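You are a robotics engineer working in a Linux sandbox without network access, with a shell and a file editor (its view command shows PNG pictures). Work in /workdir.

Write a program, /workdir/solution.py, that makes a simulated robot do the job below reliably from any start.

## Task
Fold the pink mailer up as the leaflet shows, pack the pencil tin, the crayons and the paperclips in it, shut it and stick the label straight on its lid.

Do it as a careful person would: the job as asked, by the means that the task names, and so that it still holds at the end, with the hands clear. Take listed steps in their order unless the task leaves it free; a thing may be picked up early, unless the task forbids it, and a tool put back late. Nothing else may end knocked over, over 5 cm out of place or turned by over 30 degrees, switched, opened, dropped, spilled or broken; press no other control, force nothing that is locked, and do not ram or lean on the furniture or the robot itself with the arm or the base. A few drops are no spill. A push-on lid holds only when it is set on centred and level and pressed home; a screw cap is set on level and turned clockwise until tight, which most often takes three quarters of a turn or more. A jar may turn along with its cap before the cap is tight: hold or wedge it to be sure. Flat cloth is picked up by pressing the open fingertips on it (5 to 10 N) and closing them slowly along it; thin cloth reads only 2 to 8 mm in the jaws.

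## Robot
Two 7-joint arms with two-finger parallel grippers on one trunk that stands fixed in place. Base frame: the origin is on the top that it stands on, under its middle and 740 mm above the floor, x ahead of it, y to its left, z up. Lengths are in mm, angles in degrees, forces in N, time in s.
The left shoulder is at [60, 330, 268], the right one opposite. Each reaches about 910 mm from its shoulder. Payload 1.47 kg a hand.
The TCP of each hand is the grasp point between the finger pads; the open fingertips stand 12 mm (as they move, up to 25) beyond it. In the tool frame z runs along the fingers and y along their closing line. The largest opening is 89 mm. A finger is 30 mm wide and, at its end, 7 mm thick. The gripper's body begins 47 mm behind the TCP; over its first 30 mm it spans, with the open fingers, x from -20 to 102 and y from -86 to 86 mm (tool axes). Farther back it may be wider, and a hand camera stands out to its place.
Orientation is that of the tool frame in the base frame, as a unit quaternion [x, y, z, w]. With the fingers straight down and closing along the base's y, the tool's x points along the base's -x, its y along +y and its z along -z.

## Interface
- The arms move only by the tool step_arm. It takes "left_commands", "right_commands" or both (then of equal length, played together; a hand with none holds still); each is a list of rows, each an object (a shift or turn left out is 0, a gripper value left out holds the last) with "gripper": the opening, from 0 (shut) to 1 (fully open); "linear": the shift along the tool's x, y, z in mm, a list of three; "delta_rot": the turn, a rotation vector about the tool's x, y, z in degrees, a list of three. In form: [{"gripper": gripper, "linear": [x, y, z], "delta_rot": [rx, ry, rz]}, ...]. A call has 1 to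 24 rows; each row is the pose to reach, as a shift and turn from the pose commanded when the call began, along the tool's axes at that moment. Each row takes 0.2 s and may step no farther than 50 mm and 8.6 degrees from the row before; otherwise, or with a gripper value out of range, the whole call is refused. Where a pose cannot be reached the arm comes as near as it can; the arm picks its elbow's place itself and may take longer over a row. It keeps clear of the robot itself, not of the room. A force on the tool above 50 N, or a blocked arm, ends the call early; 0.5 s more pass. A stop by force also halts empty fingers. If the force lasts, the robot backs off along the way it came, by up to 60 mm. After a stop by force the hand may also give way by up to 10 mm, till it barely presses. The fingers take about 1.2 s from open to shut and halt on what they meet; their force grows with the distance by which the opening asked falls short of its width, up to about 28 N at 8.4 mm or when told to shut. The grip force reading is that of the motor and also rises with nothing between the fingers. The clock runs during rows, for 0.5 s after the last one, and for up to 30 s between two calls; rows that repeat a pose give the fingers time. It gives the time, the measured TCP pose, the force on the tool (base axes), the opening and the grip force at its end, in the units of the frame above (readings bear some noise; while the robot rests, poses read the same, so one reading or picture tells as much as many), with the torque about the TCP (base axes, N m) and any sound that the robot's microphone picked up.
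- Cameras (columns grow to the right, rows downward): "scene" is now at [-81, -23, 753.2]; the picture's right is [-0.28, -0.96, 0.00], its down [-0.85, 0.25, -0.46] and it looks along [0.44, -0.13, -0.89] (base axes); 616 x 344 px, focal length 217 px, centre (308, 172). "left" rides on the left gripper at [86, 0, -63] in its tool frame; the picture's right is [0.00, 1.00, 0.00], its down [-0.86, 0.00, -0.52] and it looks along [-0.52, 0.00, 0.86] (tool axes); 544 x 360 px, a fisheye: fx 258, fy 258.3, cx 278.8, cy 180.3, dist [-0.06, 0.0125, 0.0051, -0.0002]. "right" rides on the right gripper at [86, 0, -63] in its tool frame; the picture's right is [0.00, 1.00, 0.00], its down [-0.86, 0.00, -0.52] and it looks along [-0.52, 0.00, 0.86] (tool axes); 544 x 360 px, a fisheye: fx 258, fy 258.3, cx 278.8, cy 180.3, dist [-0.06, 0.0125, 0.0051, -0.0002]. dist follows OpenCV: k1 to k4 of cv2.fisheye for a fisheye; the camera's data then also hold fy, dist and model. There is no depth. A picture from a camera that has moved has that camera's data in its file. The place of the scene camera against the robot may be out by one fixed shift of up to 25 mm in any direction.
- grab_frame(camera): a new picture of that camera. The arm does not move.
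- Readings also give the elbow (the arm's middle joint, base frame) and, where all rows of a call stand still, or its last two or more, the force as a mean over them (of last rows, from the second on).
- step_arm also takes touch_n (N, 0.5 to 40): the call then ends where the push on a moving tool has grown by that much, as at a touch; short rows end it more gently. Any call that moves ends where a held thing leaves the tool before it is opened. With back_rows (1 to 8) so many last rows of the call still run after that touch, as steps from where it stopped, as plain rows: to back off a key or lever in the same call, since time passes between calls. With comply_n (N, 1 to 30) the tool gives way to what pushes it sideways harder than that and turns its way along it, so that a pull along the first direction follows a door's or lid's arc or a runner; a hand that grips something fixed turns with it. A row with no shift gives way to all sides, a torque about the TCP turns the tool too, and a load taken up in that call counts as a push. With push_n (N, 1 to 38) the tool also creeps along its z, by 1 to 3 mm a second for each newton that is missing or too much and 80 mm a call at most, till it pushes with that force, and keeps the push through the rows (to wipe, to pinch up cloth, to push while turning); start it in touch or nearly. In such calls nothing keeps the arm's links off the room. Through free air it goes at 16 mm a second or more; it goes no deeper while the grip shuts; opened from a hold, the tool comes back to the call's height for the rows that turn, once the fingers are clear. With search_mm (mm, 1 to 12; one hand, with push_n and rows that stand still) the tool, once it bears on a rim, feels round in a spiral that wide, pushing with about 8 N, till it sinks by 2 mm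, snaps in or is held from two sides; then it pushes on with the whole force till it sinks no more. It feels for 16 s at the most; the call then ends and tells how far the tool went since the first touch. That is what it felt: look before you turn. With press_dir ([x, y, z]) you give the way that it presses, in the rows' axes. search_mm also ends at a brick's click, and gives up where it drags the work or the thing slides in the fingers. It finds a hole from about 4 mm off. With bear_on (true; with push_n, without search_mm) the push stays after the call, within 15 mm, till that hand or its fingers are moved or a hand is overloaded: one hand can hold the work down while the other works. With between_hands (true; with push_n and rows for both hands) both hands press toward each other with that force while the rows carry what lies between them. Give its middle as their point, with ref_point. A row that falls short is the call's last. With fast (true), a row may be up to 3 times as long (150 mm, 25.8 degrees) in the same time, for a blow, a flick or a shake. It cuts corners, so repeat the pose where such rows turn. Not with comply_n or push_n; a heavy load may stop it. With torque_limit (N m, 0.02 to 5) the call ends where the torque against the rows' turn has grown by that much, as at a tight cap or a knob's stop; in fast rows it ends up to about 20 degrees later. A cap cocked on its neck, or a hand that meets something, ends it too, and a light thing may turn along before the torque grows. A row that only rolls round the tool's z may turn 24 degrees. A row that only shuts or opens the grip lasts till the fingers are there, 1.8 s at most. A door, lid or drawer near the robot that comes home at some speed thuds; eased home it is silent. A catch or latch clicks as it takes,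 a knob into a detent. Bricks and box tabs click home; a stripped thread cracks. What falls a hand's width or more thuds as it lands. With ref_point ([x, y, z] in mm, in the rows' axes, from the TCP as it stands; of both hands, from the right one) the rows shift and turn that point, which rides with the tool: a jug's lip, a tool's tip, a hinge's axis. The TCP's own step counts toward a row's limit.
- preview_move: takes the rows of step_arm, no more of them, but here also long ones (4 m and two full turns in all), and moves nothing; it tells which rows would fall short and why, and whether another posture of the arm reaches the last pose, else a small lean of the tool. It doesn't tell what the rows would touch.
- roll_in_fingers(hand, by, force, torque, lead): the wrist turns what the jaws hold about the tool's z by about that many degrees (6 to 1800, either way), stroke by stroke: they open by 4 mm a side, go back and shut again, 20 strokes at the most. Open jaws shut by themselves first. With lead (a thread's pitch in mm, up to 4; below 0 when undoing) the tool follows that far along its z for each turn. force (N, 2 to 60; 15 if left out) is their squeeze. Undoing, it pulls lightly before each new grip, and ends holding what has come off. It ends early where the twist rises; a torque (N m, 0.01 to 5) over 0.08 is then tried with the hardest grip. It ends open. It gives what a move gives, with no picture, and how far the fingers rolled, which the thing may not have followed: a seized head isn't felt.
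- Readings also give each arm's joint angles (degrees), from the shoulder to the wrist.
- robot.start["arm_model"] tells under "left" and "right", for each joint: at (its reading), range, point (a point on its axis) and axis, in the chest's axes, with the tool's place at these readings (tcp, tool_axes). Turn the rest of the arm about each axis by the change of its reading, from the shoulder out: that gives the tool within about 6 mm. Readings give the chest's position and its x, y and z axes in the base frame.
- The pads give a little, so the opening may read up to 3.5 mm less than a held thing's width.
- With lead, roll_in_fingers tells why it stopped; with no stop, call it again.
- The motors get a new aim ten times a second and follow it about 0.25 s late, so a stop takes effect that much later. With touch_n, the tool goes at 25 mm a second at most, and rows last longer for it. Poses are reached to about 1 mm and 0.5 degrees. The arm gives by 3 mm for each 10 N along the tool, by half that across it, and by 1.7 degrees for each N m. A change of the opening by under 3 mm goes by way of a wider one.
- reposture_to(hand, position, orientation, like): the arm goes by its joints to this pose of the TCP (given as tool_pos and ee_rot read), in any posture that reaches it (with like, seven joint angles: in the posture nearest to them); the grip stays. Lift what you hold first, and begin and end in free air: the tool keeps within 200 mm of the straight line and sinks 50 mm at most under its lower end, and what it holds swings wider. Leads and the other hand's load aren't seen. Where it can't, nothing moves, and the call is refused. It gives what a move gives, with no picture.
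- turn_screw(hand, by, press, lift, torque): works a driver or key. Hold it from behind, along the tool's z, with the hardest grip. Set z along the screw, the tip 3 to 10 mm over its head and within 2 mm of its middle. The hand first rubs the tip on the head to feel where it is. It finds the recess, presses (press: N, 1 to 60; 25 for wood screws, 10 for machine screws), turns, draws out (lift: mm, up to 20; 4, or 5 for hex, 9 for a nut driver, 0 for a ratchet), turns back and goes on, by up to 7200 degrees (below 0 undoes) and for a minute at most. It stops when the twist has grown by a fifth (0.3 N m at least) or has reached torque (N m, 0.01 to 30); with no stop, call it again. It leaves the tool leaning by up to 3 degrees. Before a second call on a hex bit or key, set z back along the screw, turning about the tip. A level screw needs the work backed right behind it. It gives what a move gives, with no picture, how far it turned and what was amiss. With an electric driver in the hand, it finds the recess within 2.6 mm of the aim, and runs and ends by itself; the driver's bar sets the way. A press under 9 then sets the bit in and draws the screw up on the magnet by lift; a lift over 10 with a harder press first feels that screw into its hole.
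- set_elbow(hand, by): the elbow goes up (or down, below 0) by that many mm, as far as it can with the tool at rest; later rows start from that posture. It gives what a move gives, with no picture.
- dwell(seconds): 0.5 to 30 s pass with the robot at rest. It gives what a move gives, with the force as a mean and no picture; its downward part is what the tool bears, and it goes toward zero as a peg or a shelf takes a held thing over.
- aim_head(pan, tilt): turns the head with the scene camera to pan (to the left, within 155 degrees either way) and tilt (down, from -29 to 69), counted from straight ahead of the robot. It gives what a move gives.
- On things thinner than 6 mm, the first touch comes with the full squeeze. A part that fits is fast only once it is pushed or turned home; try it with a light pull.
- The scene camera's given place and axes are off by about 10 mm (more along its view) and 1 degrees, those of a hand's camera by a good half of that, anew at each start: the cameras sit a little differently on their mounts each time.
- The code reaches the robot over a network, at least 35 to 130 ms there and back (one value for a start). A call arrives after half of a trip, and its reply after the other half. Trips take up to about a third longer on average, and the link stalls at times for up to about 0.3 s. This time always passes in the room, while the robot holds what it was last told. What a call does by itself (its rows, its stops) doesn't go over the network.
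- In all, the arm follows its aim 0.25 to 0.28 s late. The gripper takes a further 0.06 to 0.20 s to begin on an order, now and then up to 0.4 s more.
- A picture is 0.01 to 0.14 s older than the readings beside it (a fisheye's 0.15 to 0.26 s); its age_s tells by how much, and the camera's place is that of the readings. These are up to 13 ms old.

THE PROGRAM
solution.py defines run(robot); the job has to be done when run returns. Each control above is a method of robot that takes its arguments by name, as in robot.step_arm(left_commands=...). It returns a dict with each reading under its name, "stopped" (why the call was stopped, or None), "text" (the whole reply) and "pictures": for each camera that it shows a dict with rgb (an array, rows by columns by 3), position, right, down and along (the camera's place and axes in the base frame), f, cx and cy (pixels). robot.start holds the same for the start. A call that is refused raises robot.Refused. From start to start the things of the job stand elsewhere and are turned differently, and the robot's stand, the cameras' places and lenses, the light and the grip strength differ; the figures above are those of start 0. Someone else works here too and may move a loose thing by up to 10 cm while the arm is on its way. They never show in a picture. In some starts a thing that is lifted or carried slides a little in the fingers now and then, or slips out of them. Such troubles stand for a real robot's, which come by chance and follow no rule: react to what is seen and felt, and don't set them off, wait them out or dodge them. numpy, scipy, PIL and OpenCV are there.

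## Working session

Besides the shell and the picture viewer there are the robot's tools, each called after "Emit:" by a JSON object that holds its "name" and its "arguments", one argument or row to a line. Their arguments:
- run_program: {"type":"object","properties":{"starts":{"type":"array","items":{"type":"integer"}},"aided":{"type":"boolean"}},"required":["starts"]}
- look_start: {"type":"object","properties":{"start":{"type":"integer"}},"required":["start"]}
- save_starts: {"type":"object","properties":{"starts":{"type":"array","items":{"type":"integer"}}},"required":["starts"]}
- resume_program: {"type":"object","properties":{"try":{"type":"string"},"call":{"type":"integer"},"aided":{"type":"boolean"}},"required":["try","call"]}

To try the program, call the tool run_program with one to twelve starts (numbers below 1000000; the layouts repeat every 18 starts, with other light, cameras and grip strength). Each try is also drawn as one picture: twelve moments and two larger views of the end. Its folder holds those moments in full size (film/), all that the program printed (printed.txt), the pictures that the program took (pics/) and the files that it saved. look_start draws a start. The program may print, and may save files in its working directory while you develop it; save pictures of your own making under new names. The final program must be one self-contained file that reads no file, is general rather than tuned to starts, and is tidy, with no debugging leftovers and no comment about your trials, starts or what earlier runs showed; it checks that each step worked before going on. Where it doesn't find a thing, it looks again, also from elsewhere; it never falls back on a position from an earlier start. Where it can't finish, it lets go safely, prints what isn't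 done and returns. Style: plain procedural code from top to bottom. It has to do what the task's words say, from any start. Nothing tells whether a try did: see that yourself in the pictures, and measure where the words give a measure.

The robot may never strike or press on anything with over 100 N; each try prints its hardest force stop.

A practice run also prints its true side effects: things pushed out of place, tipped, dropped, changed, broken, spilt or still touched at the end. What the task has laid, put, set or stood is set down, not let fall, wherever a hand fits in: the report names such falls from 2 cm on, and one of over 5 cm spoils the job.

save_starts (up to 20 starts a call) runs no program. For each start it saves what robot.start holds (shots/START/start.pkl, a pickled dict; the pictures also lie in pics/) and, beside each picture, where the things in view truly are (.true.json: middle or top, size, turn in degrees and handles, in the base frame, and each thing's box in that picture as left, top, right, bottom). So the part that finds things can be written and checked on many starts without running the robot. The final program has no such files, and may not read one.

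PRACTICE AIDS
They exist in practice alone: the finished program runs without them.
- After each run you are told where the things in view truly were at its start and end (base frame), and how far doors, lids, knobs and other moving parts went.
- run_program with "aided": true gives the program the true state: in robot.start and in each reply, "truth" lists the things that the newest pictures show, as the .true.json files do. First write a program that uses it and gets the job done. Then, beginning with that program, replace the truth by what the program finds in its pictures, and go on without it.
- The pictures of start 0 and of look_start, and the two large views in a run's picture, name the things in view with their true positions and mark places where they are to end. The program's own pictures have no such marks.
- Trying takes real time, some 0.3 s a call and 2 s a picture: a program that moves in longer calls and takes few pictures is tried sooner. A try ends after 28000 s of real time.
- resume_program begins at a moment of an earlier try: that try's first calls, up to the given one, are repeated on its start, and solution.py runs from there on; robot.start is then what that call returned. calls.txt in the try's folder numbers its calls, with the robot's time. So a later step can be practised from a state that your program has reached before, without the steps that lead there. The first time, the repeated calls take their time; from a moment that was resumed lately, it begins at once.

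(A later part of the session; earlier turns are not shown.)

View /workdir/pics/a.png

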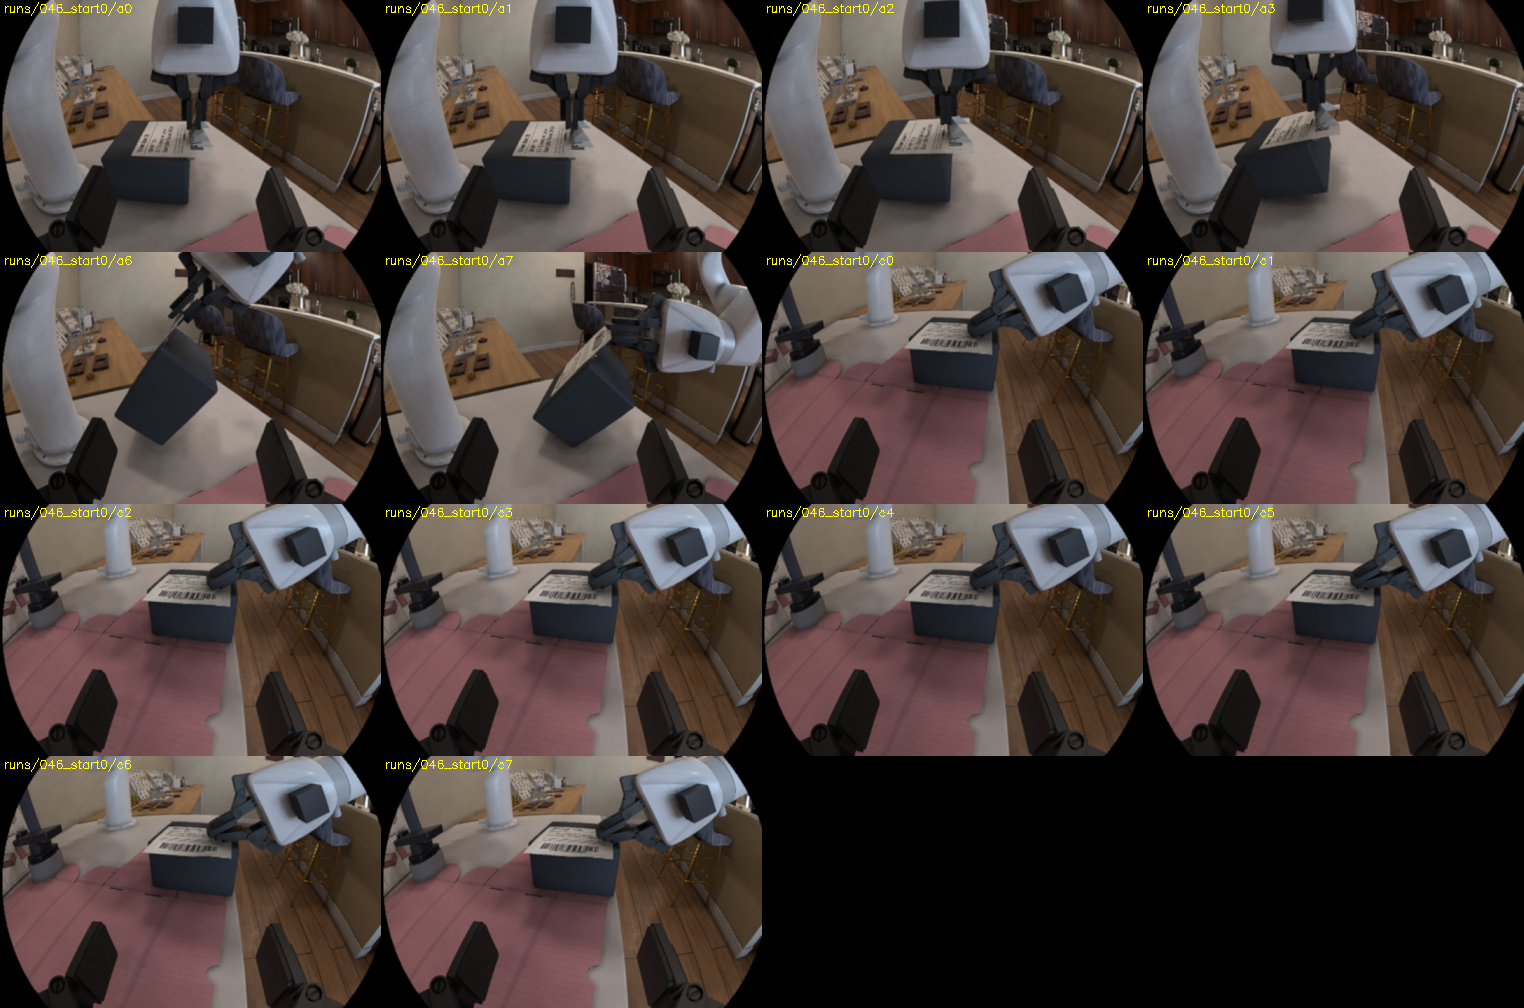

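```bash
cd /workdir && ls && cat dev/core.py && cat dev/x4.py
```

```text
b
dev
o
pics
runs
shots
solution.py
start0
"""Fold the pink mailer, pack it, shut it and label it.

Lengths are in mm, angles in degrees, forces in N. Poses are 4 x 4 matrices.
The mailer's own frame has its origin on the table under the middle of its floor,
u along its length, v toward its lid and z up.
"""
from types import SimpleNamespace

import cv2
import numpy as np
from scipy.optimize import least_squares
from scipy.spatial.transform import Rotation

HANDS = ('left', 'right')
OTHER = {'left': 'right', 'right': 'left'}
OPEN = 89.0
U, V, UP = np.eye(3)

st = SimpleNamespace()


class Failed(Exception):
    """A step did not work, and the job cannot go on."""


# ---------------------------------------------------------------- geometry

def sin(degrees):
    return np.sin(np.radians(degrees))


def cos(degrees):
    return np.cos(np.radians(degrees))


def unit(vector):
    vector = np.asarray(vector, float)
    return vector / np.linalg.norm(vector)


def heading(vector):
    return np.degrees(np.arctan2(vector[1], vector[0]))


def wrap(angle, period=360):
    return (angle + period / 2) % period - period / 2


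def pose(place=(0, 0, 0), axes=np.eye(3)):
    result = np.eye(4)
    result[:3, :3] = axes
    result[:3, 3] = place
    return result


def spin(vector):
    """Axes turned by a rotation vector."""
    return Rotation.from_rotvec(vector, degrees=True).as_matrix()


def spin_of(axes):
    return Rotation.from_matrix(axes).as_rotvec(degrees=True)


def turn_about(point, vector):
    axes = spin(vector)
    return pose(np.asarray(point, float) - axes @ point, axes)


def flat_pose(x, y, yaw, z=0.0):
    return pose((x, y, z), spin(UP * yaw))


def carry(frame, points):
    return np.asarray(points, float) @ frame[:3, :3].T + frame[:3, 3]


def tool_axes(along, camera):
    """Axes of a hand whose fingers point along one way, with its camera toward another."""
    z = unit(along)
    x = unit(camera - z * np.dot(camera, z))
    return np.column_stack([x, np.cross(z, x), z])


def tip_reach(opening):
    """How far the fingertips stand beyond the TCP: the fingers swing on links 55 mm long."""
    return np.sqrt(55 ** 2 - (opening / 2 - 9) ** 2) - 30


def tips_at(point, axes, opening=0.0, finger=None):
    """The hand's pose and opening that put the middle of the fingertips at a point.

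    With finger (a direction), the inner edge of the fingertip on that side goes there instead.
    """
    side = 0 if finger is None else np.sign(np.dot(finger, axes[:, 1]))
    return pose(point - axes @ [0, side * opening / 2, tip_reach(opening)], axes), opening


# ---------------------------------------------------------------- the arms' postures

def forward(hand, joints):
    """Tool places, tool axes, joint places and joint axes for an array of postures."""
    model = st.model[hand]
    axes = np.tile(np.eye(3), (len(joints), 1, 1))
    shift = np.tile(st.chest, (len(joints), 1))
    points, directions = [], []
    for i, (point, axis) in enumerate(zip(np.array(model['point']), map(unit, model['axis']))):
        points.append(axes @ point + shift)
        directions.append(axes @ axis)
        cross = np.cross(np.eye(3), axis)
        angle = (joints[:, i] - model['at'][i])[:, None, None]
        axes = axes @ (np.eye(3) + sin(angle) * cross + (1 - cos(angle)) * (cross @ cross))
        shift = points[-1] - axes @ point
    return (axes @ model['tcp'] + shift, axes @ np.transpose(model['tool_axes']),
            np.stack(points, 1), np.stack(directions, 1))


def inverse(hand, target, seeds, rounds):
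    """The postures near the seeds that reach a pose, and by how much each one misses it."""
    low, high = np.transpose(st.model[hand]['range'])
    joints = np.array(seeds, float)
    for _ in range(rounds):
        place, axes, points, directions = forward(hand, joints)
        twist = np.radians(spin_of(target[:3, :3] @ axes.transpose(0, 2, 1)))
        error = np.hstack([(target[:3, 3] - place) / 300, twist])
        rates = np.concatenate([np.cross(directions, place[:, None] - points) / 300, directions], 2)
        gram = rates.transpose(0, 2, 1) @ rates + 1e-3 * np.eye(6)
        step = np.degrees(rates @ np.linalg.solve(gram, error[..., None]))[..., 0]
        step /= np.maximum(1, abs(step).max(1, keepdims=True) / 20)
        joints = np.clip(joints + step, low + 3, high - 3)
    return joints, 300 * np.linalg.norm(error, axis=1)


def arm_balls(hand, joints, opening):
    """Balls that fill an arm from its shoulder to its knuckles: middles for each posture, and radii."""
    place, axes, points, directions = forward(hand, joints)
    shoulder, upper, elbow, wrist, flange = (points[:, i] for i in (1, 2, 3, 4, 6))
    fore = directions[:, 4] * np.sign(np.sum(directions[:, 4] * (wrist - elbow), 1, keepdims=True))
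    balls = [(shoulder + (upper - shoulder) * part, 65) for part in (0.35, 0.7)] + [(elbow, 70)]
    balls += [(wrist - fore * back, 50) for back in (240, 160, 80, 0)]
    balls += [(flange - axes[:, :, 2] * back, 48) for back in (95, 35)]
    knuckle = 34 + 0.36 * opening
    for spot, radius in (((0, 0, -120), 54), ((0, 18, -75), 38), ((0, -18, -75), 38), ((90, 0, -80), 25),
                         ((0, knuckle, -55), 20), ((0, -knuckle, -55), 20)):
        balls.append((place + axes @ spot, radius))
    return np.stack([ball[0] for ball in balls], 1), np.array([ball[1] for ball in balls])


def block_distance(points, block):
    """Distance of points from a block, given as its pose, half sizes and the radius that rounds it."""
    frame, half, radius = block
    beyond = abs((points - frame[:3, 3]) @ frame[:3, :3]) - half
    return np.linalg.norm(np.maximum(beyond, 0), axis=-1) + np.minimum(beyond.max(-1), 0) - radius


def robot_blocks():
    """The fixed parts of the robot: the arms' columns, and the camera's mast with its foot and head."""
    blocks = [(pose(st.chest * [1, 1, 0.5] + st.model[hand]['point'][0]), (0, 0, 134), 70) for hand in HANDS]
    return blocks + [(pose((-25, 0, 400)), (0, 0, 400), 24), (pose((-10, 0, 40)), (0, 0, 55), 55),
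                     (pose((-60, 0, 750)), (0, 0, 0), 90)]


def room_around(hand, joints, opening, blocks=(), load=0.0):
    """For each posture, the least room between the arm and the robot, the table and what stands on it.

    With load, a ball of that radius at the TCP has to keep clear too.
    """
    middles, radii = arm_balls(hand, joints, opening)
    if load:
        middles = np.concatenate([middles, forward(hand, joints)[0][:, None]], 1)
        radii = np.append(radii, load)
    other = OTHER[hand]
    other_middles, other_radii = arm_balls(other, posture(other)[None], width(other))
    gaps = np.linalg.norm(middles[:, :, None] - other_middles[0], axis=-1) - other_radii
    gaps = np.minimum(gaps.min(-1), middles[..., 2] + 20)
    for block in [*robot_blocks(), *st.furniture, *blocks]:
        gaps[:, 2:] = np.minimum(gaps[:, 2:], block_distance(middles[:, 2:], block))
    return (gaps - radii).min(1)


def rate_postures(hand, path):
    """Postures for the first pose of a path, best first, each with the least margin that it keeps along the path."""
    first = path[0][0]
    model = st.model[hand]
    low, high = np.transpose(model['range'])
    swing = model['axis'][0][2] * heading(first[:3, 3] - 247 * first[:3, 2] - model['point'][0])
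    joints = np.array([[swing - elbow, -10, elbow, 125, roll, bend, twist]
                       for elbow in (0, -35, 35, -70, 70)
                       for roll, bend in ((0, 60), (-80, 50), (80, 50), (-80, -40), (80, -40), (0, -30))
                       for twist in (-110, 0, 110)] + [posture(hand)])
    starts, margin = None, np.inf
    for target, opening in path:
        before = joints
        joints, miss = inverse(hand, target, joints, 30 if starts is None else 12)
        if starts is None:
            starts = before = joints
        margin = np.minimum.reduce([
            np.broadcast_to(margin, miss.shape), 60 - 30 * miss, 130 - abs(joints - before).max(1),
            2 * np.minimum(joints - low, high - joints).min(1) - 6, 2 * abs(joints[:, 5]) + 5,
            room_around(hand, joints, opening) + 15])
    cost = (0.15 * abs(starts[:, 2]) + 0.2 * np.maximum(abs(starts[:, 1]) - 40, 0) + 6 * (starts[:, 5] < 0)
            + 0.04 * abs(starts - posture(hand)).max(1) - np.minimum(margin, 45))
    order = np.argsort(cost)
    return starts[order], margin[order]


# ---------------------------------------------------------------- moving

def note(reply):
    """Keep the readings of a reply. A stop sets both hands' aims back to where they are."""
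    st.reading = reply
    st.clicks += reply.get('heard', '').count('click')
    if reply['stopped']:
        st.aim = {hand: tool_pose(hand) for hand in HANDS}
    return reply


def tool_pose(hand):
    return pose(st.reading[hand + '_tool_pos'], Rotation.from_quat(st.reading[hand + '_ee_rot']).as_matrix())


def posture(hand):
    return np.array(st.reading[hand + '_joint angles'])


def width(hand):
    return st.reading[hand + '_width']


def force(hand):
    return np.array(st.reading.get(hand + '_mean force', st.reading[hand + '_contact_force']))


def move(hand, path, step=40.0, rest=0, **options):
    """Take a hand along a path of (pose, opening) in steps of at most so many mm; tell whether it stopped early.

    The last pose is held for rest more rows, which gives a mean force.
    """
    rows, last = [], st.aim[hand]
    for target, opening in path:
        shift = target[:3, 3] - last[:3, 3]
        twist = spin_of(last[:3, :3].T @ target[:3, :3])
        count = int(max(np.linalg.norm(shift) / step, np.linalg.norm(twist) / 8)) + 1
        rows += [(pose(last[:3, 3] + shift * part, last[:3, :3] @ spin(twist * part)), opening)
                 for part in np.arange(1, count + 1) / count]
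        last = target
    rows += rows[-1:] * rest
    while rows:
        count = len(rows) if len(rows) <= 24 else min(24, len(rows) - rest - 1)
        origin = np.linalg.inv(st.aim[hand])
        commands = [{'linear': (origin @ target)[:3, 3].tolist(),
                     'delta_rot': spin_of((origin @ target)[:3, :3]).tolist(),
                     'gripper': float(np.clip(opening / OPEN, 0, 1))} for target, opening in rows[:count]]
        reply = note(st.robot.step_arm(**{hand + '_commands': commands}, **options))
        st.opening[hand] = rows[count - 1][1]
        if reply['stopped']:
            if 'held thing' not in reply['stopped']:
                return True
            gaps = [np.linalg.norm((target - st.aim[hand])[:3] * [50, 50, 50, 1]) for target, _ in rows[:count]]
            count = int(np.argmin(gaps))
        elif any(key.startswith(hand + ' hand out of reach') for key in reply):
            st.aim[hand] = tool_pose(hand)
            return True
        else:
            st.aim[hand] = rows[count - 1][0]
        rows = rows[count:]
    return False


def settle(hand):
    """In free air, take the hand's measured pose for its aim if the two have come apart."""
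    gap = np.linalg.inv(st.aim[hand]) @ tool_pose(hand)
    if np.linalg.norm(gap[:3, 3]) > 1 or np.linalg.norm(spin_of(gap[:3, :3])) > 0.5:
        st.aim[hand] = tool_pose(hand)


def shift(hand, by, opening=None, **options):
    opening = st.opening[hand] if opening is None else opening
    return move(hand, [(pose(by) @ st.aim[hand], opening)], **options)


def grip(hand, opening):
    shift(hand, (0, 0, 0), opening)
    return width(hand)


def reposture(hand, joints, target=None):
    """Go by the joints to a posture; tell whether the arm got there."""
    if target is None:
        place, axes = forward(hand, joints[None])[:2]
        target = pose(place[0], axes[0])
    try:
        reply = note(st.robot.reposture_to(
            hand=hand, position=target[:3, 3].tolist(), like=joints.tolist(),
            orientation=Rotation.from_matrix(target[:3, :3]).as_quat().tolist()))
    except st.robot.Refused:
        return False
    if not reply['stopped']:
        st.aim[hand] = target
        settle(hand)
    return not reply['stopped']


def routes(hand, goal, load):
    """Ways from the arm's posture to another, as the postures passed on the way, the best one first."""
    now = posture(hand)

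    def raised(joints, by):
        place, axes = forward(hand, joints[None])[:2]
        return inverse(hand, pose(place[0] + by * UP, axes[0]), joints[None], 12)[0][0]

    def upright(joints):
        return np.array([joints[0] + joints[2], -20, 0, 105, joints[4] / 2, 80, joints[6]])

    ways = [[]] + [[raised((now + goal) / 2, by)] for by in (80, 180)]
    ways += [[raised(now, up), raised(goal, down)] for up, down in ((100, 100), (60, 200), (200, 60), (220, 220))]
    ways += [[upright((now + goal) / 2)], [raised(now, 150), upright((now + goal) / 2), raised(goal, 150)]]
    costs = []
    for way in ways:
        stops = [now, *way, goal]
        track = np.vstack([np.linspace(a, b, 16) for a, b in zip(stops, stops[1:])])
        room = room_around(hand, track, width(hand), mailer_blocks(), load)
        from_ends = [room[end] + 0.5 * abs(track - track[end]).max(1) for end in (0, -1)]
        lack = np.minimum(np.minimum(*from_ends), 35) - room
        costs.append(max(lack.max(), 5) + 2 * len(way))
    return [ways[i] for i in np.argsort(costs)]


def travel(hand, path, load=40.0):
    """Bring a hand through free air to the start of a path, in a posture that suits the whole path."""
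    target, opening = path[0]
    postures, margins = rate_postures(hand, path)
    if margins[0] < -25:
        raise Failed(f'the {hand} hand cannot reach its work')
    if abs(opening - st.opening[hand]) > 1:
        grip(hand, opening)
    for attempt in range(6):
        way = routes(hand, postures[0], load)[attempt]
        if all(reposture(hand, joints) for joints in way) and reposture(hand, postures[0], target):
            return
    raise Failed(f'the {hand} arm found no way to its work')


def park(hand):
    """Bring a hand, shut, high in front of its own shoulder, where its camera sees that half of the table."""
    shoulder = st.model[hand]['point'][0]
    travel(hand, [(pose((shoulder[0] + 340, shoulder[1] * 1.1, 340), tool_axes(-UP, U)), 0)])

def lab(tag):
    st.robot.grab_frame(camera='right') if 0 else None
    t=TR.get('label'); q=S_(t)
    P(f"#{st.robot.n} {tag}",q,'F',(st.mailer[:3,:3].T@force('left')).round(1),'w',width('left'))
def S_(t): return (carry(np.linalg.inv(st.mailer),t['centre']).round(0).tolist(),t['yaw'],t['tilt'],t['foot_top_z'],t['size'],t['t']==st.robot.t)
def view(point,frm):
    look=unit(np.array(point)-frm); down=unit(-UP-look*(-UP@look))
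    x=-0.86*down-0.52*look; z=-0.52*down+0.86*look
    ax=tool_axes(z,x); return pose(np.array(frm)-ax@[86,0,-63],ax),OPEN
def main():
    st.bulk=[]
    for h in sorted(HANDS,key=lambda h:-abs(tool_pose(h)[1,3])): park(h)
    note(st.robot.aim_head(pan=15,tilt=65)); locate(); M=st.mailer
    t=TR['label']; st.mailer=F=flat_pose(*t['centre'][:2],t['yaw'])
    st.furniture=[(F@pose((0,33,37)),(60,59,37),0)]
    def at(v,z,pitch,opening): return on_mailer(tips_at((0,v,z),leaning(-V,90-pitch,U),opening))[0]
    var={-53:0,-67:1,-3:2,0:3}[int(st.robot.start['left_tool_pos'][1])]
    def seg(v,z,pitch,opening,gap=17): return at(v-gap*cos(pitch),z+gap*sin(pitch),pitch,opening)
    def go(path,tag,lim=9):
        for i,w in enumerate(path):
            move('left',[w],step=4,rest=3); lab(f'{tag}{i}')
            if i%2: snap('right',f'{tag}{i}')
            if np.linalg.norm(force('left'))>lim: return
    if var==1: hold_down('right',(-40,72),leaning(-U,45,-V),30,75)
    else: travel('right',[view(carry(F,(0,-20,90)),carry(F,(-230,-20,200)))])
    travel('left',[at(-100,130,10,24),at(-32,75,0,24),at(-32,90,90,0),at(30,150,90,0)])
    move('left',[at(-75,77,3,24),seg(-17,76,3,24)],rest=2); lab('at')
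    if var==2:
        go([seg(-17,76+z,3,24) for z in (10,13,16,19,22,26,30,34)],'a'); return
    grip('left',0); lab('gripped')
    if var==0: go([seg(-17-d,76.5,3,0) for d in (1,2,4,6,9,13,20,30,50,80)],'a',12)
    if var==1:
        go([seg(-17,77,p,0) for p in (15,30,45,60,75,90)],'a',40)
        go([seg(-17+v,77+z,90,0) for v,z in ((0,3),(0,6),(1,9),(2,12),(4,16),(8,22),(14,28),(25,34),(33,42),(36,52),(45,65),(55,75))],'c',40)
```

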